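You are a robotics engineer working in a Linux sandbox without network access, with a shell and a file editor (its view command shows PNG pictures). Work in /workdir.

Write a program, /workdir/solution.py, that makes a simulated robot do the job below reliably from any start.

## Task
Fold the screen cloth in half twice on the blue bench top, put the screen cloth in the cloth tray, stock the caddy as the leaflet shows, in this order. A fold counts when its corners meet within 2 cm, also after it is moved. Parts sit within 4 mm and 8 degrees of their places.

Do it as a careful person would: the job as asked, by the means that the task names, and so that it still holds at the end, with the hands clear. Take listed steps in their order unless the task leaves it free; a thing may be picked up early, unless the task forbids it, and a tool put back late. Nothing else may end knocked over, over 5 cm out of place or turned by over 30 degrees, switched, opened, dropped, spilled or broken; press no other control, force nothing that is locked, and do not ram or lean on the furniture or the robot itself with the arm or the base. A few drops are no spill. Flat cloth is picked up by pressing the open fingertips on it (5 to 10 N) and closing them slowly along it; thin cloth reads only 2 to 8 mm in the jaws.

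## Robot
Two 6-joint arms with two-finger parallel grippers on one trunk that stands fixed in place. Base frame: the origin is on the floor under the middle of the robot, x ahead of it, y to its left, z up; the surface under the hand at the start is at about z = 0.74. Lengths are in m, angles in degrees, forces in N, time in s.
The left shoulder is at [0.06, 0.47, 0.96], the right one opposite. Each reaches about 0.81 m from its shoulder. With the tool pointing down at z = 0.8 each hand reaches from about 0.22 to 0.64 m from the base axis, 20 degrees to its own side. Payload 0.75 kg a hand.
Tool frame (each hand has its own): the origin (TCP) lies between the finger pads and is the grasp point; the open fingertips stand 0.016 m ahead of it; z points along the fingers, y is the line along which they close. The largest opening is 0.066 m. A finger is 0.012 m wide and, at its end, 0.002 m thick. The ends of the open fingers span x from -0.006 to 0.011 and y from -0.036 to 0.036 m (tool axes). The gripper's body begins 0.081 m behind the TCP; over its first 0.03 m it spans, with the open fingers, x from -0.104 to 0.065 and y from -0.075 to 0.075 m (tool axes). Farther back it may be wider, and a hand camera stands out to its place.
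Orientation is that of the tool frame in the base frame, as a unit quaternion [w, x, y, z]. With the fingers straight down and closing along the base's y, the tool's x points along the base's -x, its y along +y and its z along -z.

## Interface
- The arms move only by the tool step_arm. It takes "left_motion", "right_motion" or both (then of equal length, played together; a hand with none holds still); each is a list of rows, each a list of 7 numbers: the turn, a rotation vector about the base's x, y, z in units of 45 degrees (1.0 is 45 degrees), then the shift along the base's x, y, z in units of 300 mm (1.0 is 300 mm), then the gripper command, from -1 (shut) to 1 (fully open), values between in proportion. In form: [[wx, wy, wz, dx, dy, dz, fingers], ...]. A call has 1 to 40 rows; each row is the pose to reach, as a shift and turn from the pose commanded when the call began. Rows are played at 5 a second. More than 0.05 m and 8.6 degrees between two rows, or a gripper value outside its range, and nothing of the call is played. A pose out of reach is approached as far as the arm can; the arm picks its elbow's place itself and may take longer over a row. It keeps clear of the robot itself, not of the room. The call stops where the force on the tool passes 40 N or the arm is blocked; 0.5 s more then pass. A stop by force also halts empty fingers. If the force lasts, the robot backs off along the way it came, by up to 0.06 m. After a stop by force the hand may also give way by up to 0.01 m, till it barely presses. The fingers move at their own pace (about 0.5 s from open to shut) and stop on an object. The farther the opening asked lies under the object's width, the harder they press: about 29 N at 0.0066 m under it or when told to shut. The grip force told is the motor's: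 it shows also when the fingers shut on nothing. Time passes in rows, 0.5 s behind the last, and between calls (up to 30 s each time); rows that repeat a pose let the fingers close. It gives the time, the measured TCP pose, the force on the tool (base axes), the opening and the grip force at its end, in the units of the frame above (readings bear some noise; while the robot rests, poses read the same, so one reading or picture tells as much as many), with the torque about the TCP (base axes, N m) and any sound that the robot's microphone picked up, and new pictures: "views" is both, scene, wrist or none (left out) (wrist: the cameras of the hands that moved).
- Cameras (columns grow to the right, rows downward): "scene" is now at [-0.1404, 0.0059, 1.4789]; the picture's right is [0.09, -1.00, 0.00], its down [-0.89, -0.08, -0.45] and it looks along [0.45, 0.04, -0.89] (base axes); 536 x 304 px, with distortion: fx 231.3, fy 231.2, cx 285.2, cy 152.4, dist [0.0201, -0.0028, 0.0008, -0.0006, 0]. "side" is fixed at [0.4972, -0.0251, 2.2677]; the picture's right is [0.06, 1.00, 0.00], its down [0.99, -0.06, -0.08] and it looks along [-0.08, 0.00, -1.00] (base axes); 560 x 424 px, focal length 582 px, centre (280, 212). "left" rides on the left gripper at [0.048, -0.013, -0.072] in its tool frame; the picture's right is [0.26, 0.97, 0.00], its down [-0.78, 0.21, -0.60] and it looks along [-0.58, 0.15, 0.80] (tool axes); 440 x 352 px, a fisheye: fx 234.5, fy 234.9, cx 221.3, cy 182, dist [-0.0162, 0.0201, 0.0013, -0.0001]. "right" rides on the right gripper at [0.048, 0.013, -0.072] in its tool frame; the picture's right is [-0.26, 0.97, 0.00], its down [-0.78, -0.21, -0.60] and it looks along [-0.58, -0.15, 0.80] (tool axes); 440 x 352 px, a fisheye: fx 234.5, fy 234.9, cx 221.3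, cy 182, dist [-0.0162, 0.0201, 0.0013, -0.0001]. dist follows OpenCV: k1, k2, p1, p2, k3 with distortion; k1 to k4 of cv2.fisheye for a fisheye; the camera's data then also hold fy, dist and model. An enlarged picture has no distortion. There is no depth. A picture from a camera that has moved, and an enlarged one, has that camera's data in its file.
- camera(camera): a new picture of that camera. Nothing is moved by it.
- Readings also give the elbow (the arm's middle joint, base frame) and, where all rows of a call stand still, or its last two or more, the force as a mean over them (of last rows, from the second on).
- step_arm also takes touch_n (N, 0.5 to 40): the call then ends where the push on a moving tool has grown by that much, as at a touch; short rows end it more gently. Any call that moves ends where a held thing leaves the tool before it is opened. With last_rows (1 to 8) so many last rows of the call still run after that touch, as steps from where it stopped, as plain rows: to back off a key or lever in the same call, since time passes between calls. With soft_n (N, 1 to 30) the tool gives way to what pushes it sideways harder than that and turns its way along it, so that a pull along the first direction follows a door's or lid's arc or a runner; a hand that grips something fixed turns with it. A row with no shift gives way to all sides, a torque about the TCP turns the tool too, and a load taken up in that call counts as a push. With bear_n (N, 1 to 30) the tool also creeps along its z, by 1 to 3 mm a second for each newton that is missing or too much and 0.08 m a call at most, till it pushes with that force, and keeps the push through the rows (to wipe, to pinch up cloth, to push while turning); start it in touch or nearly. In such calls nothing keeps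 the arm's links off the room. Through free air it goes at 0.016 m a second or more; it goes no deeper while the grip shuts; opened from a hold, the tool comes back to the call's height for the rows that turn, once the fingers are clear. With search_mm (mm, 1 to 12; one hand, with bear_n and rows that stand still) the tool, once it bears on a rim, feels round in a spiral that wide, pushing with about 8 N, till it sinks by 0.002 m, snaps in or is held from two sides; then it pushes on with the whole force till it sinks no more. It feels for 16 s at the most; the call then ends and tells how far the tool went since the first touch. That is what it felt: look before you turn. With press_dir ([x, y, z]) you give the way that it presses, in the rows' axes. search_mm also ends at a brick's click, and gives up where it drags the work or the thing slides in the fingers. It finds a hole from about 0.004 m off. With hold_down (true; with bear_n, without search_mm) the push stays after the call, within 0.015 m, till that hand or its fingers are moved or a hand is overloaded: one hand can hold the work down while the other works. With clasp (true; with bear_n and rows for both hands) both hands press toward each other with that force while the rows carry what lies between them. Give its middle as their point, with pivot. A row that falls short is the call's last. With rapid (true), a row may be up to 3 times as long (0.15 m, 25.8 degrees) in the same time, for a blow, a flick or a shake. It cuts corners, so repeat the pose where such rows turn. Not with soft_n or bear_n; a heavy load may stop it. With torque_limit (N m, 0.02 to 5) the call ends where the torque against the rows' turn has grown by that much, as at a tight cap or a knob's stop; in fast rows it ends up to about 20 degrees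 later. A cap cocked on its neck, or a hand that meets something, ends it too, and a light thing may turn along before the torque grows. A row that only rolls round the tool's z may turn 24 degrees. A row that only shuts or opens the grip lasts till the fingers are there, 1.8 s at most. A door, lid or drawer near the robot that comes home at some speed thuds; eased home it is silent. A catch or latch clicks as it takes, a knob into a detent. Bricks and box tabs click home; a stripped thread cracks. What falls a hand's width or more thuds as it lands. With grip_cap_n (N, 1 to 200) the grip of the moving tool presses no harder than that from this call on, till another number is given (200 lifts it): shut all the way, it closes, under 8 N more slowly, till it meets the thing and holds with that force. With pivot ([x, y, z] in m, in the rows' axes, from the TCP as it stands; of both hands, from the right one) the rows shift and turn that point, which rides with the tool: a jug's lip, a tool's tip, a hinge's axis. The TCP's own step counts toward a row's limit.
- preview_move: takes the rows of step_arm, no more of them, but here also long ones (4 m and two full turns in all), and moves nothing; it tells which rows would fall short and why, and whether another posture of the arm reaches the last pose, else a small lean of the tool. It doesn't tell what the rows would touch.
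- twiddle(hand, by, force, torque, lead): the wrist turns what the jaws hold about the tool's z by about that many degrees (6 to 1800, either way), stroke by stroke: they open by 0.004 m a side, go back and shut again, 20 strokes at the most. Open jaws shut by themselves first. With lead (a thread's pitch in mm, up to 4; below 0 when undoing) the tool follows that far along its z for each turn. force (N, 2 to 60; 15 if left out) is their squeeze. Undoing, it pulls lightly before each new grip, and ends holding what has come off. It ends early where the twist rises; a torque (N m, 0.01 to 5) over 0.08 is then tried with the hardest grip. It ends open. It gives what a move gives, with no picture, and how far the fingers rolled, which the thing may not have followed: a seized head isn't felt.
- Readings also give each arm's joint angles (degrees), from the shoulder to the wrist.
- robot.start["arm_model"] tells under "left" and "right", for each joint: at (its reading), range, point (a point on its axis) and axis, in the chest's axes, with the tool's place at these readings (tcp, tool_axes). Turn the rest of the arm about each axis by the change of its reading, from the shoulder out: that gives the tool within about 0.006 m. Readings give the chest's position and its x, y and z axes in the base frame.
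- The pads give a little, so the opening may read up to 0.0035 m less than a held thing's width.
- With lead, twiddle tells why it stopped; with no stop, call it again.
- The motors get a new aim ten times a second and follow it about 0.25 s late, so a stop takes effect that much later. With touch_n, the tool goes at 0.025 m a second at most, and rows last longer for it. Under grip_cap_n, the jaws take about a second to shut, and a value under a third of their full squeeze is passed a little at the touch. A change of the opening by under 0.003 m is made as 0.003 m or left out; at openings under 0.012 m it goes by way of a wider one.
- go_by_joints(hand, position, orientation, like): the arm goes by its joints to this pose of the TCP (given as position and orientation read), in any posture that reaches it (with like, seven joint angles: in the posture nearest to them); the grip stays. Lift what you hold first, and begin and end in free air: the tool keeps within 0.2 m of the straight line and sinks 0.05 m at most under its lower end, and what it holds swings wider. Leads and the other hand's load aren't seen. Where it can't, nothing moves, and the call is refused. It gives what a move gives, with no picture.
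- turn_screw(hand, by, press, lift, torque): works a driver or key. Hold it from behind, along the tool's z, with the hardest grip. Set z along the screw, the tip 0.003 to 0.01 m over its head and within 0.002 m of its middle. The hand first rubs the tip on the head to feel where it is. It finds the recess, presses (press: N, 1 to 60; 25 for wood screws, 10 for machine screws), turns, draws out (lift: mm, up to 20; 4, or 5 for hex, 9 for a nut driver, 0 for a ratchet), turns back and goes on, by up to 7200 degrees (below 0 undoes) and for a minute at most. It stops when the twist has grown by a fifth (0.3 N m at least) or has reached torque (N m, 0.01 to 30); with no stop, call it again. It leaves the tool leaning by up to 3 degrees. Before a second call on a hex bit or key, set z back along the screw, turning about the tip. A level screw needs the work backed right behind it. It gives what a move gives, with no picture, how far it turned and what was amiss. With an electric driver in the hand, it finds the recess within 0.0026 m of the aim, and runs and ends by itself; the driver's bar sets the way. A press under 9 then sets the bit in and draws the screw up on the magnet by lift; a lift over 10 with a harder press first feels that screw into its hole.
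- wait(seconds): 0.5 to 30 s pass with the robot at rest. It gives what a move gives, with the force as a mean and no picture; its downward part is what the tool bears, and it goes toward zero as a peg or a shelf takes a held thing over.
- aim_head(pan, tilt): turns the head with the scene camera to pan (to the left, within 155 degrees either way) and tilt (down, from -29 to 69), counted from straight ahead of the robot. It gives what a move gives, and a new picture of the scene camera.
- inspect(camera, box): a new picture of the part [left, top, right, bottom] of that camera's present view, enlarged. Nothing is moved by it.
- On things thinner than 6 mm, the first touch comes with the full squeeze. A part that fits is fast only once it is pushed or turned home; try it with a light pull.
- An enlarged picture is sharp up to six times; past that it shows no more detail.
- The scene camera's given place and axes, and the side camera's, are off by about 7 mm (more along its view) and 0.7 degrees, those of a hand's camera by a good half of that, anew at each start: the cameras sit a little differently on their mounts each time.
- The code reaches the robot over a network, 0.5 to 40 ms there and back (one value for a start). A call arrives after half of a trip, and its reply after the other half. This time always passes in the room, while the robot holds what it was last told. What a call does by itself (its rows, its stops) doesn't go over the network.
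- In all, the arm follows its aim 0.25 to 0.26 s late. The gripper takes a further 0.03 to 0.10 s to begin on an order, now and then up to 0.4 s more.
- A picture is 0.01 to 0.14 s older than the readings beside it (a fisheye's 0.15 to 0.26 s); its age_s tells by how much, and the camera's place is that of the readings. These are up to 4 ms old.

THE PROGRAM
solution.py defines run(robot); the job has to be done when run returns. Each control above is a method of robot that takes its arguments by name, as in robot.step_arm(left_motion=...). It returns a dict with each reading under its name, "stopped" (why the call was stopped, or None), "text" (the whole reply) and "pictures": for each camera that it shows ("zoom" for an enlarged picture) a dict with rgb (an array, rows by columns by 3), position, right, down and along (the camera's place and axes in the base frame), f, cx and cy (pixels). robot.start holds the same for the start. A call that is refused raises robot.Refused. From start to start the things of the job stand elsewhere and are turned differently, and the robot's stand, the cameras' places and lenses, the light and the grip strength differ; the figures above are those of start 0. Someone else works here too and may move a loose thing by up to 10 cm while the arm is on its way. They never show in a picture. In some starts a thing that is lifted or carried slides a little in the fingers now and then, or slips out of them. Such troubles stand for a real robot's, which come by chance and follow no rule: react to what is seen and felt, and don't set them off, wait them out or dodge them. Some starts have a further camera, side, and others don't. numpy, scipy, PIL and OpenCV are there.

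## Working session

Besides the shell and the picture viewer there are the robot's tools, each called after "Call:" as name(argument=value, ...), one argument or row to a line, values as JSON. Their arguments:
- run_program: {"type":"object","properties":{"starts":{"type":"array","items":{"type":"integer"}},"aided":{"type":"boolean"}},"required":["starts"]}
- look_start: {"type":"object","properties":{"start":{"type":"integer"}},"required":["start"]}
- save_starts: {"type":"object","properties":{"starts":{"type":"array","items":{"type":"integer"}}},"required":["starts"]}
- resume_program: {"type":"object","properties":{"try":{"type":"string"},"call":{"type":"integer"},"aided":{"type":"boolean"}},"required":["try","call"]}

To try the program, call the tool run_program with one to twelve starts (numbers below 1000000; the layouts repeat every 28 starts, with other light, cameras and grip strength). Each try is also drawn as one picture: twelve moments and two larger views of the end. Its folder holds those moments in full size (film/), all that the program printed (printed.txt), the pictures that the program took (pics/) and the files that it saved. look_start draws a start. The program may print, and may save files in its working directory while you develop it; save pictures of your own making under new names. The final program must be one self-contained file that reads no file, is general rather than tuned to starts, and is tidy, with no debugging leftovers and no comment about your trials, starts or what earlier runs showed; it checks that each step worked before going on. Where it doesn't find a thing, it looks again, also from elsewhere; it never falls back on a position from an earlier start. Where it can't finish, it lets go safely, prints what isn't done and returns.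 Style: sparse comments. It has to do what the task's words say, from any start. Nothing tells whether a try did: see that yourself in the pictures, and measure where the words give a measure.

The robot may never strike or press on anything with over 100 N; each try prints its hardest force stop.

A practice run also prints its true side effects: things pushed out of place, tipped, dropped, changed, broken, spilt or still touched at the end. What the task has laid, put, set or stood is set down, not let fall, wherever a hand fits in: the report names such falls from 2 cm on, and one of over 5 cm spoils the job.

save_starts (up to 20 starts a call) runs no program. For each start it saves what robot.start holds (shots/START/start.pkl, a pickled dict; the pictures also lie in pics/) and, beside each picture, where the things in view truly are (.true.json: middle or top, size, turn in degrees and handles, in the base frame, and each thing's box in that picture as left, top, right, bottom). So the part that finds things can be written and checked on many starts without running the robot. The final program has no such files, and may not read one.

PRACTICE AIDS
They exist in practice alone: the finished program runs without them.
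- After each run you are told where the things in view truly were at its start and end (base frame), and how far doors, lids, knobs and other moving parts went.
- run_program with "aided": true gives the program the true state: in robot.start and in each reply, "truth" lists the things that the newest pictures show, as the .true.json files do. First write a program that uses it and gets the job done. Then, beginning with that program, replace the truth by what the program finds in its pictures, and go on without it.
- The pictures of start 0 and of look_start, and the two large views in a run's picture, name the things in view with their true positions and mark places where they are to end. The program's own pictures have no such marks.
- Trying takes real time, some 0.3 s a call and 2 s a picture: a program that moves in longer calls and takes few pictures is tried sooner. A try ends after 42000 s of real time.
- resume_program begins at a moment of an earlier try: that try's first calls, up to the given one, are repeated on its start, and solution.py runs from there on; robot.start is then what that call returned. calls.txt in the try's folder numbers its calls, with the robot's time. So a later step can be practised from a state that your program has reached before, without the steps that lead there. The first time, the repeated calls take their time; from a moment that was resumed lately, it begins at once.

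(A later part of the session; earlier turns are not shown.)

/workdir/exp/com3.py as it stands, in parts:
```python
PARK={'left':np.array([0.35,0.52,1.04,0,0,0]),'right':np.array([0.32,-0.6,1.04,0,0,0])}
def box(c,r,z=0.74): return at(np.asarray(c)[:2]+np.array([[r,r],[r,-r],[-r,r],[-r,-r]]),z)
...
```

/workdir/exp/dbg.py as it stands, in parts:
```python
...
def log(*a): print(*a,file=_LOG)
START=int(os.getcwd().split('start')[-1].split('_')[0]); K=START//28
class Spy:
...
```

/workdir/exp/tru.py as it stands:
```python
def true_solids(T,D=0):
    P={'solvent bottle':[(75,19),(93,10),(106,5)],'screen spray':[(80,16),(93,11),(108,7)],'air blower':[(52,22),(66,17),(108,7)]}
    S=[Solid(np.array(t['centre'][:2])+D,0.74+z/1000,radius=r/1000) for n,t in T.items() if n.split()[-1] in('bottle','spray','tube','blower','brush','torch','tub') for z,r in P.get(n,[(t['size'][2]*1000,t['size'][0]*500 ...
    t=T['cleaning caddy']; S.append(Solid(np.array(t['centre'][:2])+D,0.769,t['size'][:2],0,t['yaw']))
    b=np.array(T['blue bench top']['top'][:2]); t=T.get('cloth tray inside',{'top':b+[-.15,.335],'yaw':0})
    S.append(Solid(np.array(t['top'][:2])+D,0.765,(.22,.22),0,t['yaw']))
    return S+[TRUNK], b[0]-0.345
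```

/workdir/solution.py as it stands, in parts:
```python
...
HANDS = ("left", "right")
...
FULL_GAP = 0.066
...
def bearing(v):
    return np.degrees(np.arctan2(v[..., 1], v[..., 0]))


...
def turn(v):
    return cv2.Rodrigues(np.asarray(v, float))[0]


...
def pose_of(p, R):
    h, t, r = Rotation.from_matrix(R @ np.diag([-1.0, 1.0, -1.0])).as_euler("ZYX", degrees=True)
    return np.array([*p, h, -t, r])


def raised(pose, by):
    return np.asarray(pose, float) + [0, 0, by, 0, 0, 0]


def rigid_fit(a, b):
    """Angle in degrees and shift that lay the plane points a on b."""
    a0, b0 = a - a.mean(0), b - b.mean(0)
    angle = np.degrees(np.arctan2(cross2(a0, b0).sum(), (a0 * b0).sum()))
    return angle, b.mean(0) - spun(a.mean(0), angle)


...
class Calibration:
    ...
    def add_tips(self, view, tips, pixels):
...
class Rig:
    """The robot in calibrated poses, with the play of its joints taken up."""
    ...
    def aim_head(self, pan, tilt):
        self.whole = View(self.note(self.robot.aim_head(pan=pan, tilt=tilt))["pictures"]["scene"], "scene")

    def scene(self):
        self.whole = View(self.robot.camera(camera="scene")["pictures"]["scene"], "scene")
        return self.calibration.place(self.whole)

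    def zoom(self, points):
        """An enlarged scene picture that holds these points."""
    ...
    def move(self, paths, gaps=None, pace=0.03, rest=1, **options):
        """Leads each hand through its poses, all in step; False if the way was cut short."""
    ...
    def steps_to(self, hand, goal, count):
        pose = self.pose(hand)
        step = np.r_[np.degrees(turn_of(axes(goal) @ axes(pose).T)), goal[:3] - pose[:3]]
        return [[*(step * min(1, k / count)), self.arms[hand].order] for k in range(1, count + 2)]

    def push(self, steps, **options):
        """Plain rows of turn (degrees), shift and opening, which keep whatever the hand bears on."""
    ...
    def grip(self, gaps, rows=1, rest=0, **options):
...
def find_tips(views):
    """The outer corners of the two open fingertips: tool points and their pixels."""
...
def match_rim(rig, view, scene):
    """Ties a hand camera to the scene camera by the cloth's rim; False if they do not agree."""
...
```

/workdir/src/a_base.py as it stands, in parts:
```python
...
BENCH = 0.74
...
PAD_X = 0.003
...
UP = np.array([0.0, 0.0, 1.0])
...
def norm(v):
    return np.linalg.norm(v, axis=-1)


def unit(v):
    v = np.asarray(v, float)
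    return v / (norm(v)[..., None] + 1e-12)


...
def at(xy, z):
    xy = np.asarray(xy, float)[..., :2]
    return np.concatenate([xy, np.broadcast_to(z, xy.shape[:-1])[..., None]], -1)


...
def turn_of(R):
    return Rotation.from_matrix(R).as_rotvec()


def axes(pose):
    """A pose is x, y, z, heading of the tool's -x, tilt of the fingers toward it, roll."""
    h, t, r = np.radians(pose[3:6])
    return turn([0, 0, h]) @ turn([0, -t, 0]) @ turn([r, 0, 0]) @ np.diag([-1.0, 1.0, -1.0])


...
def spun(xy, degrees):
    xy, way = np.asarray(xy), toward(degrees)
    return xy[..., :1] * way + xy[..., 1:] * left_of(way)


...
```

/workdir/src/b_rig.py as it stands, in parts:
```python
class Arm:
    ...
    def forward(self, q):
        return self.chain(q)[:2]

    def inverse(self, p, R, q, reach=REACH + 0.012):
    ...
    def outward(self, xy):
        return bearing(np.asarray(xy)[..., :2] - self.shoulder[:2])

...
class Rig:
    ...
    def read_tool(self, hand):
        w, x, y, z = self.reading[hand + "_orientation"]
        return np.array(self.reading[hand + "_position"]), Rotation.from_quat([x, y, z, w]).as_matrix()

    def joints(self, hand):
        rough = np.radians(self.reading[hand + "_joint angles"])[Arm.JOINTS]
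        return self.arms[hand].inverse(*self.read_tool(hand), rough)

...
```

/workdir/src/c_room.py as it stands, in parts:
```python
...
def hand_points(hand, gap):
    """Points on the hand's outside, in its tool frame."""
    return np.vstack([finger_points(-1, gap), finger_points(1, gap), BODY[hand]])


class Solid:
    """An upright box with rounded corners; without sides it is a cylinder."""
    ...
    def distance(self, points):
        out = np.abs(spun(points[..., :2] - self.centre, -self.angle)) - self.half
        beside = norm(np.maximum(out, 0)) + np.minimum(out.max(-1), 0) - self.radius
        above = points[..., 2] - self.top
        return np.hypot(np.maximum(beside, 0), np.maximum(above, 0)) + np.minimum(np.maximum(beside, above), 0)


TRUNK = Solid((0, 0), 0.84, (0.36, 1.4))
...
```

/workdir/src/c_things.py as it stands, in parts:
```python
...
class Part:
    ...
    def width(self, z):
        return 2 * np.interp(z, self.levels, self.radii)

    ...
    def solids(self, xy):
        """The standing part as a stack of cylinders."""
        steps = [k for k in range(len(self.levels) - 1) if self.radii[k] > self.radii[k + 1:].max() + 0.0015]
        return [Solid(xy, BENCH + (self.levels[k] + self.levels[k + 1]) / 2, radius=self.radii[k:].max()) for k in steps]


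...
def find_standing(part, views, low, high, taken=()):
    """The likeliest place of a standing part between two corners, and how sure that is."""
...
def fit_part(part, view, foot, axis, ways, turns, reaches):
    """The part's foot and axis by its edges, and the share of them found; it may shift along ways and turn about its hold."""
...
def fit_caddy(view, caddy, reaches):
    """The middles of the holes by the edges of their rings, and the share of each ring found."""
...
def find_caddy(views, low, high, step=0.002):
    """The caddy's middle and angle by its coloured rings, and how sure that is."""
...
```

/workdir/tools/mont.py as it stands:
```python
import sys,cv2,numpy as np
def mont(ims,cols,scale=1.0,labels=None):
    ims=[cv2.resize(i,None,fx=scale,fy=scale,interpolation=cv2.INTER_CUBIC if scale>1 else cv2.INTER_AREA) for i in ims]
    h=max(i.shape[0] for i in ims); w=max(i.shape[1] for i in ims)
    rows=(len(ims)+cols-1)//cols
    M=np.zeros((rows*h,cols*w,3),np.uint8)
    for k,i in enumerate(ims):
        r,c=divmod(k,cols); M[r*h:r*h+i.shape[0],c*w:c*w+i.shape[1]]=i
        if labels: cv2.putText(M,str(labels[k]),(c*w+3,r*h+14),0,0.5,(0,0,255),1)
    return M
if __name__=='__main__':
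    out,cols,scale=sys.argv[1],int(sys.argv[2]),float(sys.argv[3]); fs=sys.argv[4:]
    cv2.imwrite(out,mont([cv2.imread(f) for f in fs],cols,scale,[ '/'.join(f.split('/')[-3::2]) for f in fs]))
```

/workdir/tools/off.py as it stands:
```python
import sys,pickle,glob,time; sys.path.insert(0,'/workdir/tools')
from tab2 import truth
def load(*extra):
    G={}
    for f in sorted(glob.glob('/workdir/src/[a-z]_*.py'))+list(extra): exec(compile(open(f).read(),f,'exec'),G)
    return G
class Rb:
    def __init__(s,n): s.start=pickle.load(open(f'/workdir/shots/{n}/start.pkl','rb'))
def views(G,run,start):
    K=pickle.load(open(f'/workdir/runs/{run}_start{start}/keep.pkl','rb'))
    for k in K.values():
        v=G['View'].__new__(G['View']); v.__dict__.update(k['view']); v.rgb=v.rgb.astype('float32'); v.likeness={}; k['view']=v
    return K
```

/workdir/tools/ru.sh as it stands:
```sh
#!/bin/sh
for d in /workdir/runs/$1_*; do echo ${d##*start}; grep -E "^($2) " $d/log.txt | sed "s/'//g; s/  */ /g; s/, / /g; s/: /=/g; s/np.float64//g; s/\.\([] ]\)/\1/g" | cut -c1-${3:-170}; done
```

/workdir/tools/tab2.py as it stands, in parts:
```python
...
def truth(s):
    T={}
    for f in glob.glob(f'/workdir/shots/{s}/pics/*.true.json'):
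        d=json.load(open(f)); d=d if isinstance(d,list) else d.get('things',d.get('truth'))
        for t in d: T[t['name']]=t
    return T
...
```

```bash
cd /workdir; cat > src/e_parts.py <<'EOF'


HOLE_FLOOR = BENCH + 0.005
TRAVEL = BENCH + 0.148
GRIP = 16
TILTS, HEADINGS = np.meshgrid(np.arange(-15, 46, 5.0), np.arange(-160, 161, 10.0), indexing="ij")


def holding(part, foot, heading, tilt):
    return np.r_[foot + UP * part.hold - axes([0, 0, 0, heading, tilt, 0])[:, 0] * PAD_X, heading, tilt, 0]


def postures(arm, part, foot, play, solids):
    """The merit of each tilt and heading for holding a standing part: its clearance, less tolls."""
    angles = np.c_[arm.outward(foot) + HEADINGS.ravel(), -TILTS.ravel()]
    R = Rotation.from_euler("ZY", angles, degrees=True).as_matrix() * [-1, 1, -1]
    tcp = foot + UP * part.hold - R[..., 0] * PAD_X
    points = tcp[:, None] + hand_points("right", part.width(part.hold - 0.008) + play) @ R.transpose(0, 2, 1)
    room = np.full(len(R), 0.012)
    for solid in solids + [Solid((0, 0), BENCH, (9, 9)), Solid(arm.shoulder, 1.1, radius=0.1)]:
        if solid.distance(at(foot, BENCH)) < 0.16:
            room = np.minimum(room, solid.distance(points).min(1))
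    wrist = tcp - R[..., 2] * arm.hand_length - arm.shoulder
    far = np.maximum(norm(wrist), norm(wrist + UP * 0.11)) - (Arm.REACH - 0.004)
    near = 0.17 - norm(wrist[:, :2])
    droop = np.arctan2(wrist[:, 2], norm(wrist[:, :2])) - np.arccos(np.minimum(norm(wrist) / 0.605, 1))
    straight = (at(unit(wrist[:, :2]) * np.cos(droop)[:, None], np.sin(droop)) * R[..., 2]).sum(1) - 0.93
    toll = 2 * np.maximum(0, np.max([far, near, 0.3 * straight], axis=0)).reshape(TILTS.shape)
    return room.reshape(TILTS.shape) - toll - 3e-6 * TILTS ** 2 - 1.2e-7 * HEADINGS ** 2


def plan_move(arm, part, start, goal, solids):
    """Poses for taking a part at one foot point and leaving it at another, and the worse of their merits."""
    merits = postures(arm, part, start, 0.018, solids), postures(arm, part, goal, 0.008, solids)
    best = [merit.max(1) for merit in merits]
    row = (np.minimum(*best) + 0.3 * sum(best)).argmax()
    poses = [holding(part, foot, arm.outward(foot) + HEADINGS[row, merit[row].argmax()], TILTS[row, 0])
             for foot, merit in zip((start, goal), merits)]
    return *poses, np.minimum(*best)[row]
EOF
cat > tools/pl5.py <<'EOF'
from off import *
import numpy as np
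G=load(); globals().update({k:v for k,v in G.items() if not k.startswith('__')})
arm=Arm(Rb(0).start,'right')
for s in range(int(sys.argv[1]),28,2):
    T=truth(s); C=T['cleaning caddy']; P={p:np.array(T[p.name]['centre'][:2]) for p in PARTS}; dz={p:0 for p in PARTS}; out=[]; t0=time.time()
    for p in PARTS:
        S=[TRUNK,Solid(C['centre'],CADDY_TOP,(.24,.125),0,C['yaw'])]+[x for q in PARTS if q is not p for x in q.solids(P[q])]
        hole=C['centre'][:2]+spun(p.hole,C['yaw']); a,b,m=plan_move(arm,p,at(P[p],BENCH),at(hole,HOLE_FLOOR),S); P[p]=hole
        out.append('%2.0f %4.0f %4.0f m%3.0f'%(a[4],a[3]-arm.outward(a),b[3]-arm.outward(b),m*1000))
    print('%2d'%s,'|'.join(out),'%.1f'%(time.time()-t0))
EOF
cd tools; (python3 pl5.py 0 > /tmp/a & python3 pl5.py 1 > /tmp/b; wait); sort -n /tmp/a /tmp/b
```

```text
 0  0   20    0 m 12| 0    0   40 m 12| 0    0    0 m  6|-5    0  -50 m 12| 0    0    0 m 10| 0   -0    0 m 12| 0   -0  -70 m  7| 0   -0    0 m 12 2.0
 1 15    0    0 m 11|35   30  -50 m  5| 5    0    0 m  6|15    0   50 m 11| 0    0    0 m 10| 0    0    0 m 12| 0   -0   40 m  7|10    0    0 m 12 2.0
 2 10    0    0 m 12|30  -40  -60 m  9| 0   -0    0 m  6| 5   -0   40 m 12| 0    0    0 m 10| 0   -0    0 m 12| 0    0   50 m  7| 0    0   -0 m 12 1.9
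 3  0    0   -0 m 12| 5   -0   40 m 12| 0    0    0 m  6| 5   -0   40 m 12| 0    0    0 m 10| 0    0    0 m 12| 0    0   30 m  7| 0    0    0 m 12 2.2
 4 15   -0    0 m 11|-10  -70   50 m 10| 0   20    0 m  6| 0    0   30 m 12| 0  -30    0 m 10| 0    0   -0 m 12| 0    0   30 m  7| 0   -0    0 m 12 1.9
 5 10    0    0 m 12|25    0  -60 m 10| 5   50   -0 m  6|10   -0   50 m 11| 0    0   -0 m 10| 0    0    0 m 12| 0   -0   60 m  7| 0    0    0 m 12 2.4
 6  0    0    0 m 12|10   -0   30 m 12| 0    0   -0 m  6| 0  -50   30 m 12| 0    0   -0 m 10| 0    0    0 m 12| 0   -0   30 m  7| 0    0    0 m 12 1.9
 7  0   -0   -0 m 12| 0    0   30 m 12| 0   -0   -0 m  6| 5    0   40 m 12| 0    0    0 m 10| 0    0    0 m 12| 0    0   50 m  7|-15  -29    0 m 11 2.1
 8 15    0    0 m 11|40  -30  -60 m  7| 0   -0    0 m  6|10    0   40 m 12| 0    0    0 m 10| 0    0    0 m 12| 0    0   40 m  7| 5    0   -0 m 12 2.0
 9  0    0   -0 m 12| 0    0   40 m 12|10    0   -0 m  5| 5    0   50 m 12| 0    0    0 m 10| 0    0   -0 m 12| 0    0   40 m  7| 0   -0    0 m 12 2.0
10  0    0    0 m 12| 0    0  -40 m 12| 0   40    0 m  6| 0   -0  -60 m 12| 0    0    0 m 10| 0   -0    0 m 12| 0    0  -60 m  7| 0    0    0 m 12 2.1
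11  0    0   -0 m 12|15    0  -50 m 11| 0  -30    0 m  6| 0    0  -20 m 12| 0   -0    0 m 10| 5   -0    0 m 12|15   90  -40 m  5|25   40  -20 m 10 2.2
12 15    0    0 m 11|30   89   30 m  2| 0  -40    0 m  6| 5    0   20 m 12| 0    0    0 m 10| 0  -50    0 m 12| 0   40   20 m  7|15    0    0 m 11 2.3
13  0   -0   -0 m 12|10    0   30 m 12| 0   -0   -0 m  6| 0   -0   30 m 12| 0   -0    0 m 10| 0    0    0 m 12| 0    0   30 m  7|-5  -40    0 m 12 2.2
14  5    0    0 m 12|15    0   30 m 11| 0    0    0 m  6| 0    0   20 m 12| 0   -0    0 m 10| 0    0    0 m 12| 0  -70   20 m  7|-10  -70  -90 m 11 2.0
15 10   -0    0 m 12|35  -30  -60 m  8| 0   -0    0 m  6|10    0   40 m 12| 0    0    0 m 10| 0    0   -0 m 12| 0    0   50 m  7| 5    0    0 m 12 1.7
16  0    0   -0 m 12| 0    0  -50 m 12| 0  -30    0 m  6| 0    0   50 m 12| 0   -0    0 m 10| 0    0    0 m 12| 0   -0   50 m  7| 0    0   -0 m 12 2.3
17  0    0   -0 m 12| 0   -0   40 m 12| 0  -50   -0 m  6| 5    0   50 m 12| 0  -30   -0 m 10| 0    0   -0 m 12| 0   -0   40 m  7| 0    0    0 m 12 2.0
18 10    0    0 m 12|25  -40   40 m  6| 0   -0   -0 m  6| 0    0   40 m 12| 0  -10   -0 m 10| 0    0    0 m 12| 0    0   30 m  7| 5    0    0 m 12 2.1
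19  0    0    0 m 12| 0    0   50 m 12| 0   -0    0 m  6| 0  -30  -50 m 12| 0  -20    0 m 10| 0    0    0 m 12| 0    0  -70 m  7| 0    0   -0 m 12 2.1
20  0   10    0 m 12| 0    0   40 m 12| 0    0    0 m  6|-15  -69   40 m 10| 0  -89    0 m 10| 0   -0   -0 m 12| 0  -20   50 m  7| 0  -20   -0 m 12 2.8
21 20   10    0 m 11|40  -30  -50 m  4| 5  120    0 m  6|10  -30   30 m 11| 0  -50    0 m 10| 0    0    0 m 12| 0    0   20 m  7|15  -20    0 m 11 2.0
22 10    0    0 m 12|20    0   40 m  6| 0  -50    0 m  6| 5  -10   30 m 12| 0    0    0 m 10| 0   -0   -0 m 12| 0   -0   20 m  7| 5    0    0 m 12 2.0
23  0    0   -0 m 12| 0    0   50 m 12| 0   -0    0 m  6|-5  -10   40 m 12|15  -10   20 m  8|15    0    0 m 11|10   -0   30 m  4|10    0    0 m 12 2.5
24  0   -0    0 m 12|15    0   40 m 11| 0   -0    0 m  6| 0    0   30 m 12| 0    0   -0 m 10| 0   -0    0 m 12| 0    0   30 m  7| 0    0    0 m 12 2.2
25  0    0   -0 m 12| 0    0   20 m 12| 0  -10    0 m  6| 0  -40   10 m 12| 0    0    0 m 10| 0   -0   -0 m 12| 0    0   30 m  7| 0    0   -0 m 12 2.5
26  0    0    0 m 12| 0   -0   40 m 12| 0   -0    0 m  6| 0   30   30 m 12|20    0  -20 m  8|10    0    0 m 12|35    0   80 m -0| 0    0   -0 m 12 2.2
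27 -10    0   -0 m 12| 0   40   30 m 12| 0    0   -0 m  6| 5   -0   40 m 12|-5  -50    0 m 10| 0    0    0 m 12| 0   30   50 m  7| 0    0    0 m 12 2.3
```

```bash
cd /workdir; cat >> src/e_parts.py <<'EOF'


def tool_of(rig):
    pose = rig.pose("right")
    return pose[:3], axes(pose)


def travel(rig, goal, height, gap=None):
    """Leads the right hand straight up to a height, and along it till it is over a pose."""
    here = rig.pose("right")
    return rig.move({"right": [raised(pose, max(0, height - pose[2])) for pose in (here, goal)]},
                    None if gap is None else {"right": gap}, rest=2)


def settle(rig, goal, within=0.0006):
    """Small plain steps that take out what the joints' play left over."""
    for _ in range(3):
        if norm(rig.pose("right")[:2] - goal[:2]) < within:
            break
        rig.push({"right": rig.steps_to("right", goal, 1)})


def see_standing(rig, part, near, reach):
    """The foot of a standing part as the hand camera sees it near a place; None if it is not there."""
    view = rig.wrist("right")
    xy, sure = find_standing(part, [view], near[:2] - reach, near[:2] + reach)
    foot, _, share = fit_part(part, view, at(xy, BENCH), UP, np.diag([0.004, 0.004, 0.002]), [], (0.005, 0.0025, 0.0015))
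    note("stand", part.name, (foot - near) * 1000, sure, share)
    return foot if sure > 0.4 else None


def pick(rig, part, foot, pose):
    """Takes a standing part; gives its foot and axis in the tool's frame, or None."""
    gap = part.width(part.hold - 0.008) + 0.018
    travel(rig, pose, TRAVEL, gap)
    foot = see_standing(rig, part, foot, 0.03)
    if foot is None:
        return None
    goal = holding(part, foot, *pose[3:5])
    rig.move({"right": [raised(goal, TRAVEL - goal[2] - 0.01), goal]}, pace=0.012)
    settle(rig, goal, 0.001)
    view = rig.wrist("right")
    foot, _, share = fit_part(part, view, foot, UP, np.diag([0.003, 0.003, 0.002]), [], (0.005, 0.0025, 0.0015))
    note("down", (holding(part, foot, *pose[3:5]) - rig.pose("right")) * [1000, 1000, 1000, 1, 1, 1], share)
    settle(rig, holding(part, foot, *pose[3:5]), 0.0015)
    p, R = tool_of(rig)
    rig.grip({"right": 0.0}, rows=3, rest=2, grip_cap_n=GRIP)
    note("gap", rig.gap("right"), rig.reading["right_grip_force"])
    return (foot - p) @ R * [1, 0, 1], R[2] * [1, 0, 1]


def see_held(part, view, held):
    p, R = view.tool
    foot, axis, share = fit_part(part, view, p + R @ held[0], R @ unit(held[1]), R.T * [[0.003], [0.0015], [0.002]],
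                                 R.T[:2] * np.radians([[1.0], [3.0]]), (0.005, 0.0025, 0.0012))
    return ((foot - p) @ R, axis @ R), share


def upright_at(rig, held, foot, like):
    """The pose, near another, in which the held part stands upright on a point."""
    R = axes(like)
    lean = np.cross(R @ held[1], UP)
    R = turn(lean * np.clip(2 - np.radians(3) / (norm(lean) + 1e-9), 0, 1)) @ R
    return pose_of(foot - R @ held[0], R)


def insert(rig, part, held, caddy, pose):
    index = PARTS.index(part)
    travel(rig, pose, BENCH + 0.125 + part.hold)
    for k, height in enumerate((0.04, 0.01, 0.008, 0.006)):
        view = rig.wrist("right")
        held, share = see_held(part, view, held)
        holes, shares = fit_caddy(view, caddy, (0.006, 0.003, 0.0015))
        p, R = view.tool
        off = p + R @ held[0] - holes[index]
        note("over", off * 1000, held[0] * 1000, np.degrees(R @ held[1])[:2], share, (shares * 9.9).astype(int), (holes[index, 2] - CADDY_TOP) * 1000)
        angle, shift = rigid_fit(np.array([other.hole for other in PARTS]), holes[:, :2])
        caddy = np.r_[shift, angle]
        goal = upright_at(rig, held, holes[index] + UP * height, pose)
        if k > 1 and norm(off[:2]) < 0.0007:
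            break
        if k < 2:
            rig.move({"right": [raised(goal, max(0, rig.pose("right")[2] - goal[2] - 0.01)), goal]}, pace=0.012)
        settle(rig, goal)
    goal = upright_at(rig, held, holes[index] - UP * 0.006, pose)
    for _ in range(2):
        rig.push({"right": rig.steps_to("right", goal, 3)})
        note("in", (rig.pose("right") - goal)[:3] * 1000, rig.reading["right_force"])
    rig.wrist("right")
    if rig.pose("right")[2] - goal[2] > 0.003:
        reply = rig.grip({"right": 0.0}, rows=3, bear_n=6, search_mm=5, press_dir=[0, 0, -1])
        rig.arms["right"].slack = np.zeros(6)
        note("search", reply["text"][:300], (rig.pose("right") - goal)[:3] * 1000)
    for _ in range(6):
        before = rig.pose("right")[2]
        rig.push({"right": [[0, 0, 0, 0, 0, -0.005, 0]]})
        if before - rig.pose("right")[2] < 0.002:
            break
    note("seat", (rig.pose("right") - goal)[:3] * 1000, rig.reading["right_force"])
    rig.grip({"right": part.width(part.hold - 0.008) + 0.008}, rows=2, rest=1, grip_cap_n=200)
    rig.move({"right": raised(rig.pose("right"), TRAVEL - rig.pose("right")[2])}, pace=0.015)
    return caddy
EOF
cat > exp/com5.py <<'EOF'
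def note(*a): log('N',*[('%.2f'%x if isinstance(x,float) and abs(x)>0.1 else np.round(x,1) if isinstance(x,np.ndarray) else x) for x in a])
TAG=['x']; _w=Rig.wrist; CNT=[0]
def _wr(self,h,box=None):
    v=_w(self,h,box)
    if TAG[0]!='x': CNT[0]+=1; keep(self,'%s_%02d'%(TAG[0],CNT[0]),v)
    return v
Rig.wrist=_wr
def keep(rig,tag,v,**k):
    cv2.imwrite('s_%s.png'%tag,v.rgb[...,::-1].astype(np.uint8)); d=dict(v.__dict__); d['rgb']=v.rgb.astype(np.uint8); d['likeness']={}
    pickle.dump(dict(view=d,truth=dict(rig.robot.T),**k),open('k_%s.pkl'%tag,'wb'))
def prep_right(rig):
    rig.move(PARK,{h:FULL_GAP for h in HANDS},pace=0.04); rig.aim_head(0,50)
    c=np.array(rig.robot.T0['screen cloth']['centre'][:2]); scene=rig.zoom(box(c,0.19))
    h,s='right',-1
    a=rig.arms[h]; V=[]
    for i,(dx,dy,z,tw,tilt,roll) in enumerate(((-0.01,0.19,0.92,-10,0,0),(-0.12,0.16,0.99,-25,10,8),(-0.13,0.1,0.91,30,0,-8),(-0.19,-0.04,0.96,-15,12,0))):
        xy=np.array([max(0.27,c[0]+dx),c[1]+s*dy]); d=xy-a.shoulder[:2]; xy=a.shoulder[:2]+unit(d)*min(norm(d),0.55)
        rig.move({h:np.array([*xy,z,bearing(c-xy)+s*tw,tilt,s*roll])},rest=3,pace=0.04); V.append(rig.wrist(h))
    rig.calibration.add_tips(V[-1],*find_tips(V))
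    log(h,[match_rim(rig,v,scene) for v in V]); rig.move({h:[raised(rig.pose(h),0.06),PARK[h]]},pace=0.04)
EOF
cat > exp/e36.py <<'EOF'
def run(robot):
    rig=Rig(Spy(robot)); prep_right(rig); T=rig.robot.T; arm=rig.arms['right']
    rig.scene(); v=rig.zoom(at([[0.17,0.05],[0.17,-0.62],[0.7,0.05],[0.7,-0.62]],0.78))
    rig.move({'right':np.array([0.27,-0.3,1.0,0,-5,0])},rest=3,pace=0.04); W=[v,rig.wrist('right')]
    caddy,_=find_caddy(W,np.array([0.25,-0.66]),[0.76,0.14]); P={}
    for p in PARTS: P[p]=find_standing(p,W,[0.17,-0.66],[0.7,0.1])[0]
    for i,p in enumerate(PARTS):
        TAG[0]='p%d'%i; CNT[0]=0
        S=[TRUNK,Solid(caddy[:2],CADDY_TOP,(.24,.125),0,caddy[2])]+[x for q in PARTS if q is not p for x in q.solids(P[q])]
        hole=caddy[:2]+spun(p.hole,caddy[2]); a,b,m=plan_move(arm,p,at(P[p],BENCH),at(hole,HOLE_FLOOR),S); note('---',p.name,a[3:5],b[3])
        held=pick(rig,p,at(P[p],BENCH),a)
        if held is None: continue
        caddy=insert(rig,p,held,caddy,b); P[p]=hole; rig.wrist('right')
        t=T[p.name]; C=T['cleaning caddy']; log('T',p.name,((t['centre'][:2]-spun(p.hole,C['yaw'])-C['centre'][:2])*1000).round(),t['tilt'],t['foot_top_z'][0])
    rig.move(PARK,pace=0.04)
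EOF
cat > tools/mk.sh <<'EOF'
#!/bin/sh
cd /workdir; cat src/[a-e]_*.py exp/dbg.py "$@" > solution.py; python3 tools/lint.py
EOF
tools/mk.sh exp/d_g.py exp/tru.py exp/com3.py exp/com5.py exp/e36.py
```

```text
(no output)
```

Call:
run_program(
  starts=[0,8,29],
  aided=true,
)

```text
start 0: the program crashed; ended at 52 s after 38 calls; force stops 0; side effects: cs spray is still touched; picture: runs/043_start0/film.png
truly, at the start (base frame, m): screen cloth middle [0.464, 0.05, 0.741], its own corners [[0.311, 0.196, 0.741], [0.317, -0.102, 0.741], [0.616, -0.091, 0.742], [0.608, 0.198, 0.741]], 100% lying open; blue bench top top [0.585, 0.025, 0.74], turned -90.0 degrees; cloth tray inside top [0.435, 0.36, 0.744], turned -90.0 degrees; cleaning caddy middle [0.556, -0.33, 0.754], turned -74.0 degrees; solvent bottle middle [0.334, -0.441, 0.793], turned -14.0 degrees; screen spray middle [0.368, -0.203, 0.794], turned -9.0 degrees; finger cot tube middle [0.37, -0.274, 0.775], turned 73.0 degrees; air blower middle [0.42, -0.138, 0.794], turned -169.0 degrees; swab tube middle [0.404, -0.399, 0.783], turned 125.0 degrees; lens brush middle [0.353, -0.151, 0.78], turned 36.0 degrees; inspection torch middle [0.257, -0.43, 0.782], turned -157.0 degrees; sticker tub middle [0.292, -0.259, 0.769], turned 70.0 degrees
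truly, at the end (base frame, m): screen cloth middle [0.464, 0.05, 0.741], its own corners [[0.311, 0.196, 0.741], [0.317, -0.102, 0.741], [0.616, -0.091, 0.742], [0.608, 0.198, 0.741]], 100% lying open; blue bench top top [0.585, 0.025, 0.74], turned -90.0 degrees; cloth tray inside top [0.435, 0.36, 0.744], turned -90.0 degrees; cleaning caddy middle [0.556, -0.33, 0.754], turned -74.0 degrees; solvent bottle middle [0.334, -0.441, 0.793], turned -14.0 degrees; screen spray middle [0.578, -0.294, 0.815], turned -51.0 degrees; finger cot tube middle [0.37, -0.274, 0.775], turned 73.0 degrees; air blower middle [0.42, -0.138, 0.794], turned -169.0 degrees; swab tube middle [0.404, -0.399, 0.783], turned 125.0 degrees; lens brush middle [0.353, -0.151, 0.78], turned 36.0 degrees; inspection torch middle [0.257, -0.43, 0.782], turned -157.0 degrees; sticker tub middle [0.292, -0.259, 0.769], turned 70.0 degrees; leaflet middle [0.813, -0.264, 0.873], turned -88.0 degrees; cloth tray middle [0.435, 0.36, 0.752], turned -90.0 degrees; sticky notes middle [0.865, -0.545, 0.745], turned -84.0 degrees
Traceback (most recent call last):
  File "solution.py", line 1312, in run
    caddy=insert(rig,p,held,caddy,b); P[p]=hole; rig.wrist('right')
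  File "solution.py", line 1000, in insert
    rig.push({"right": [[0, 0, 0, 0, 0, -0.005, 0]]})
    ~~~~~~~~^^^^^^^^^^^^^^^^^^^^^^^^^^^^^^^^^^^^^^^^^
  File "solution.py", line 1030, in _p
    if np.size(p)==7: log('  step',h,'%.1f got %.1f roll %.1f'%(p[5]*1000,(self.pose(h)[2]-0.74)*1000,self.pose(h)[5]),self.reading[h+'_force'])
                                                                ~^^^
IndexError: list index out of range

start 8: the program crashed; ended at 59 s after 42 calls; force stops 0; side effects: cs spray is still touched; picture: runs/043_start8/film.png
truly, at the start (base frame, m): screen cloth middle [0.482, 0.098, 0.741], its own corners [[0.336, 0.251, 0.741], [0.329, -0.047, 0.741], [0.627, -0.049, 0.742], [0.632, 0.239, 0.741]], 99% lying open; blue bench top top [0.585, 0.075, 0.74], turned -90.0 degrees; cloth tray inside top [0.435, 0.41, 0.744], turned -90.0 degrees; cleaning caddy middle [0.576, -0.251, 0.754], turned -91.0 degrees; solvent bottle middle [0.423, -0.086, 0.793], turned 175.0 degrees; screen spray middle [0.421, -0.44, 0.794], turned -120.0 degrees; finger cot tube middle [0.366, -0.113, 0.775], turned -19.0 degrees; air blower middle [0.34, -0.398, 0.794], turned -88.0 degrees; swab tube middle [0.439, -0.245, 0.783], turned -105.0 degrees; lens brush middle [0.369, -0.183, 0.78], turned 39.0 degrees; inspection torch middle [0.273, -0.37, 0.782], turned 85.0 degrees; sticker tub middle [0.299, -0.183, 0.769], turned -180.0 degrees; cloth tray middle [0.435, 0.41, 0.752], turned -90.0 degrees
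truly, at the end (base frame, m): screen cloth middle [0.482, 0.098, 0.741], its own corners [[0.336, 0.251, 0.741], [0.329, -0.047, 0.741], [0.627, -0.049, 0.742], [0.632, 0.239, 0.741]], 99% lying open; blue bench top top [0.585, 0.075, 0.74], turned -90.0 degrees; cloth tray inside top [0.435, 0.41, 0.744], turned -90.0 degrees; cleaning caddy middle [0.576, -0.251, 0.754], turned -91.0 degrees; solvent bottle middle [0.423, -0.086, 0.793], turned 175.0 degrees; screen spray middle [0.611, -0.22, 0.8], turned -100.0 degrees; finger cot tube middle [0.366, -0.113, 0.775], turned -19.0 degrees; air blower middle [0.34, -0.398, 0.794], turned -88.0 degrees; swab tube middle [0.439, -0.245, 0.783], turned -105.0 degrees; lens brush middle [0.369, -0.183, 0.78], turned 39.0 degrees; inspection torch middle [0.273, -0.37, 0.782], turned 85.0 degrees; sticker tub middle [0.299, -0.183, 0.769], turned -180.0 degrees; leaflet middle [0.784, -0.128, 0.873], turned -96.0 degrees; cloth tray middle [0.435, 0.41, 0.752], turned -90.0 degrees; sticky notes middle [0.865, -0.495, 0.745], turned -84.0 degrees
Traceback (most recent call last):
  File "solution.py", line 1312, in run
    caddy=insert(rig,p,held,caddy,b); P[p]=hole; rig.wrist('right')
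  File "solution.py", line 1000, in insert
    rig.push({"right": [[0, 0, 0, 0, 0, -0.005, 0]]})
    ~~~~~~~~^^^^^^^^^^^^^^^^^^^^^^^^^^^^^^^^^^^^^^^^^
  File "solution.py", line 1030, in _p
    if np.size(p)==7: log('  step',h,'%.1f got %.1f roll %.1f'%(p[5]*1000,(self.pose(h)[2]-0.74)*1000,self.pose(h)[5]),self.reading[h+'_force'])
                                                                ~^^^
IndexError: list index out of range

start 29: the program crashed; ended at 56 s after 38 calls; force stops 0; side effects: cs spray is still touched; picture: runs/043_start29/film.png
truly, at the start (base frame, m): screen cloth middle [0.454, 0.068, 0.741], its own corners [[0.282, 0.191, 0.741], [0.33, -0.103, 0.741], [0.624, -0.05, 0.742], [0.576, 0.234, 0.741]], 100% lying open; blue bench top top [0.585, 0.025, 0.74], turned -90.0 degrees; cloth tray inside top [0.435, 0.36, 0.744], turned -90.0 degrees; cleaning caddy middle [0.59, -0.249, 0.754], turned -90.0 degrees; solvent bottle middle [0.393, -0.485, 0.793], turned -72.0 degrees; screen spray middle [0.276, -0.143, 0.794], turned -8.0 degrees; finger cot tube middle [0.443, -0.179, 0.775], turned 6.0 degrees; air blower middle [0.414, -0.249, 0.794], turned -133.0 degrees; swab tube middle [0.472, -0.348, 0.783], turned 159.0 degrees; lens brush middle [0.32, -0.318, 0.78], turned 58.0 degrees; inspection torch middle [0.305, -0.407, 0.782], turned 4.0 degrees; sticker tub middle [0.323, -0.252, 0.769], turned -159.0 degrees; cloth tray middle [0.435, 0.36, 0.752], turned -90.0 degrees; leaflet middle [0.777, -0.223, 0.873], turned -90.0 degrees
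truly, at the end (base frame, m): screen cloth middle [0.454, 0.068, 0.741], its own corners [[0.282, 0.191, 0.741], [0.33, -0.103, 0.741], [0.624, -0.05, 0.742], [0.576, 0.234, 0.741]], 100% lying open; blue bench top top [0.585, 0.025, 0.74], turned -90.0 degrees; cloth tray inside top [0.435, 0.36, 0.744], turned -90.0 degrees; cleaning caddy middle [0.59, -0.249, 0.754], turned -90.0 degrees; solvent bottle middle [0.393, -0.485, 0.793], turned -72.0 degrees; screen spray middle [0.623, -0.22, 0.799], turned -40.0 degrees; finger cot tube middle [0.443, -0.179, 0.775], turned 6.0 degrees; air blower middle [0.414, -0.249, 0.794], turned -133.0 degrees; swab tube middle [0.472, -0.348, 0.783], turned 159.0 degrees; lens brush middle [0.32, -0.318, 0.78], turned 58.0 degrees; inspection torch middle [0.305, -0.407, 0.782], turned 4.0 degrees; sticker tub middle [0.323, -0.252, 0.769], turned -159.0 degrees; leaflet middle [0.777, -0.223, 0.873], turned -90.0 degrees; cloth tray middle [0.435, 0.36, 0.752], turned -90.0 degrees; sticky notes middle [0.865, -0.545, 0.745], turned -84.0 degrees
Traceback (most recent call last):
  File "solution.py", line 1312, in run
    caddy=insert(rig,p,held,caddy,b); P[p]=hole; rig.wrist('right')
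  File "solution.py", line 1000, in insert
    rig.push({"right": [[0, 0, 0, 0, 0, -0.005, 0]]})
    ~~~~~~~~^^^^^^^^^^^^^^^^^^^^^^^^^^^^^^^^^^^^^^^^^
  File "solution.py", line 1030, in _p
    if np.size(p)==7: log('  step',h,'%.1f got %.1f roll %.1f'%(p[5]*1000,(self.pose(h)[2]-0.74)*1000,self.pose(h)[5]),self.reading[h+'_force'])
                                                                ~^^^
IndexError: list index out of range
```

```bash
cd /workdir; sed -i 's/p\[5\]\*1000/np.ravel(p)[5]*1000/' exp/dbg.py; tools/ru.sh 043 'N|T|STOP|SHORT' 260; python3 tools/mont.py v/m.png 4 0.9 runs/043_start0/s_p0_0{1,2,4,7}.png runs/043_start8/s_p0_0{1,2,4,7}.png
```

```text
0
N --- screen spray [60 0] 18.33
N stand screen spray [-2 0.7 1.3] 0.66 0.62
N down [-0.3 0 1.8 0.1 -0.3 -0.4] 0.80
N gap 0.0304 16.10
N over [ 4.1 3.3 93.6] [ 0.7 -0.1 62.9] [0.6 0.2] 0.53 [8 9 9 6 9 9 9 5] -0.97
N over [-3.4 -1.7 32.3] [ 1.4 0.3 62 ] [ 1.3 -0.4] 0.58 [5 9 9 9 9 9 9 4] -0.54
N over [-0.7 -0.1 5.6] [ 0.8 0.4 61.9] [ 0.6 -0.6] 0.57 [5 9 9 9 9 9 6 3] -0.13
N over [-0.5 -0.1 5.5] [ 0.7 0.3 61.8] [ 0.6 -0.5] 0.56 [5 9 9 9 9 9 6 4] 0.036493370566659245
N in [0.4 0.2 4.6] [13.1 5.4 1.9]
N in [0.1 0.2 1.4] [11.7 5.5 -0.8]
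29
N --- screen spray [56.5 15 ] 23.95
N stand screen spray [ 0.4 0.8 -1.3] 0.75 0.70
N down [ 0.4 0.3 1.3 -0.2 -0.1 0 ] 0.83
N gap 0.0304 15.60
N over [-0.7 5.1 93.5] [19 0.3 62.5] [-0.2 -0.4] 0.40 [9 9 8 7 0 0 0 0] -3.77
N over [-0.6 -0.3 36.5] [19.6 0.3 62.2] [-0.1 -0.5] 0.61 [6 9 8 9 0 0 0 3] -3.53
N over [-1.3 -0.4 7.4] [19.4 0.4 62.5] [ 0.7 -0.4] 0.51 [5 9 8 9 1 0 0 4] -3.29
N over [0.4 0.3 8.1] [19.1 0.5 62.5] [ 0.4 -0.5] 0.52 [5 9 7 9 0 0 0 3] -3.14
N in [2.8 1.1 8.8] [8.4 3.7 3.2]
N in [ 1.1 -0.8 4.6] [12.5 5.7 7.4]
STOP call 37 stopped in row 3 (right hand)=it sank and bears again or is held from two sides; the commanded pose is now the measured one
N search time_s=55.4
8
N --- screen spray [ 3.8 15 ] 23.95
N stand screen spray [4.5 6.9 3.8] 0.84 0.61
N down [ 0.3 -0.8 0.1 -0 -0.2 -0 ] 0.68
N gap 0.0301 14.90
N over [ -1.4 -10.6 82 ] [18.3 -0 63 ] [1.1 0.3] 0.47 [8 9 9 6 0 0 0 4] 3.78
N over [-2.2 -0.5 29.7] [18.7 0.1 63.4] [1.2 0.1] 0.56 [5 9 8 8 2 0 0 4] 4.84
N over [-0.6 -1.2 5.9] [18.6 -0.2 63.1] [0.9 0.2] 0.53 [4 9 7 9 1 0 0 4] 4.73
N over [-0.2 0.2 7.9] [18.7 0 63 ] [ 0.3 -0.3] 0.57 [5 9 8 9 1 0 0 4] 4.91
N in [0.6 0.7 9.2] [15.2 6.9 -0.9]
N in [0.2 0.8 8.2] [-1.0 -0.2 0.2]
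STOP call 41 stopped in row 3 (right hand)=it sank and bears again or is held from two sides; the commanded pose is now the measured one
N search time_s=58.7
```

View /workdir/v/m.png

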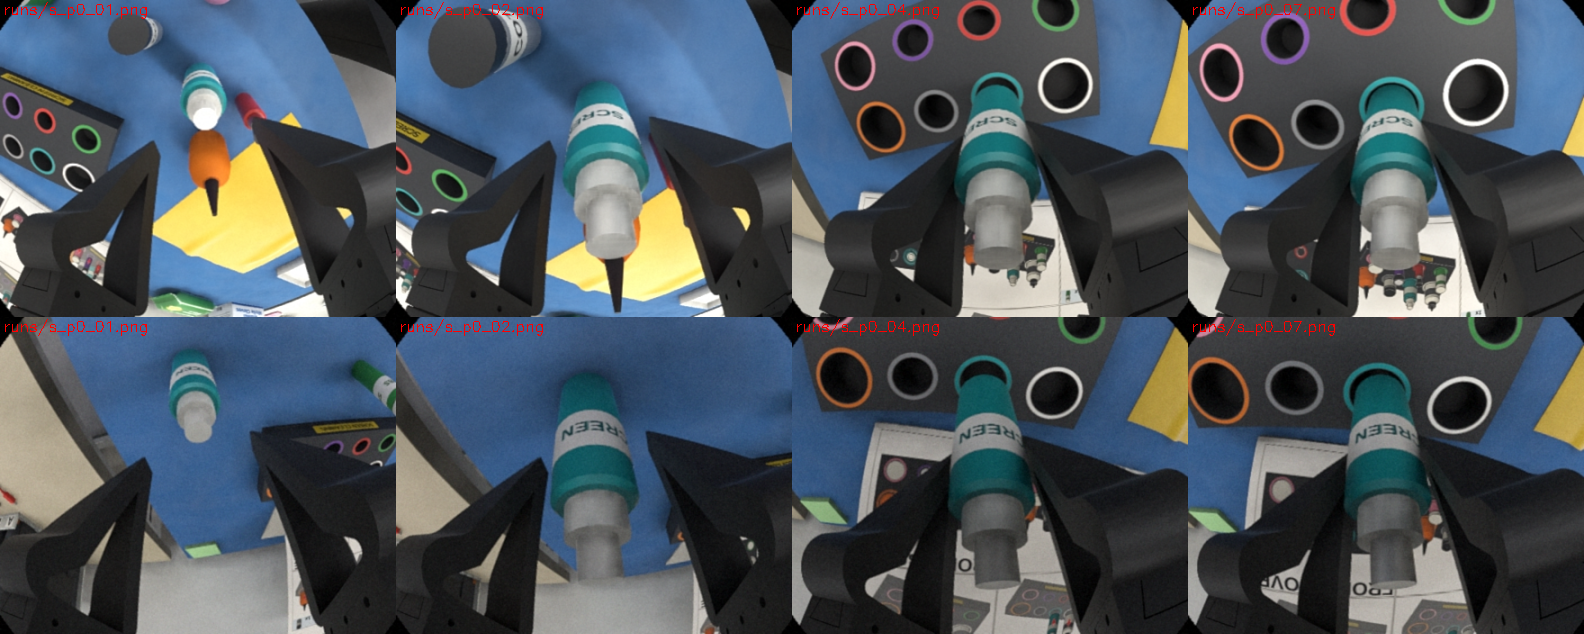

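```bash
cd /workdir; sed -n '28,36p' runs/043_start8/calls.txt | cut -c1-400; ls runs/043_start8; cat > exp/e37.py <<'EOF'
def run(robot):
    rig=Rig(Spy(robot)); rng=np.random.default_rng(START); arm=rig.arms['right']; D=[]
    qs=[rig.joints('right')]; cmd=list(rig.read_tool('right'))
    raw=rig.robot.rb.step_arm
    class W:
        n=0
        def step_arm(s,**k):
            r=raw(**k); rows=np.array(k.get('right_motion',[[0]*7])); Q=[]; q=qs[-1]
            for row in rows: q=arm.inverse(cmd[0]+row[3:6]*0.3,turn(row[:3]*np.pi/4)@cmd[1],q); Q.append(q)
            cmd[:]=cmd[0]+row[3:6]*0.3,turn(row[:3]*np.pi/4)@cmd[1]; qs.append(q); rig.note(r)
            D.append(dict(Q=np.array(Q),q=rig.joints('right'),F=r['right_force'],T=r['right_ft_torque'],stop=r['stopped'],t=r['time_s'])); return r
    rig.robot=W()
    rig.move({'left':PARK['left'],'right':np.array([.35,-.35,.98,0,0,0])})
    for p in ([.3,-.4,.92,10,0,0],[.45,-.25,.92,30,0,0],[.6,-.3,.92,60,10,0],[.62,-.2,.92,-20,35,0],[.3,-.1,.92,0,0,0]):
        p=np.array(p); rig.move({'right':raised(p,0.06)}); rig.move({'right':p},pace=0.012)
        for k in range(22):
            q=qs[-1]; dq=np.radians([.35,1.6,.9,.4,.6,.4])*rng.uniform(-1.2,1.2,6); dq-=0.5*(q-arm.inverse(p[:3],axes(p),q))
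            a,A=arm.forward(q+dq); row=[*(turn_of(A@cmd[1].T)/(np.pi/4)).tolist(),*((a-cmd[0])/0.3).tolist(),1.0]
            rig.robot.step_arm(right_motion=[row]*(1+k%2))
            if k%5==4: rig.robot.step_arm(right_motion=[[0]*6+[1]]*5)
    pickle.dump(D,open('d.pkl','wb'))
EOF
tools/mk.sh exp/d_g.py exp/tru.py exp/com3.py exp/com5.py exp/e37.py
```

```text
28 42.4 s camera
29 43.6 s step_arm
30 44.6 s step_arm
31 45.5 s step_arm
32 46.4 s step_arm
33 46.4 s camera
34 47.5 s step_arm
35 48.4 s step_arm
36 49.3 s step_arm
calls.txt
film
film.png
k_p0_01.pkl
k_p0_02.pkl
k_p0_03.pkl
k_p0_04.pkl
k_p0_05.pkl
k_p0_06.pkl
k_p0_07.pkl
log.txt
pics
printed.txt
s_p0_01.png
s_p0_02.png
s_p0_03.png
s_p0_04.png
s_p0_05.png
s_p0_06.png
s_p0_07.png
solution.py
```

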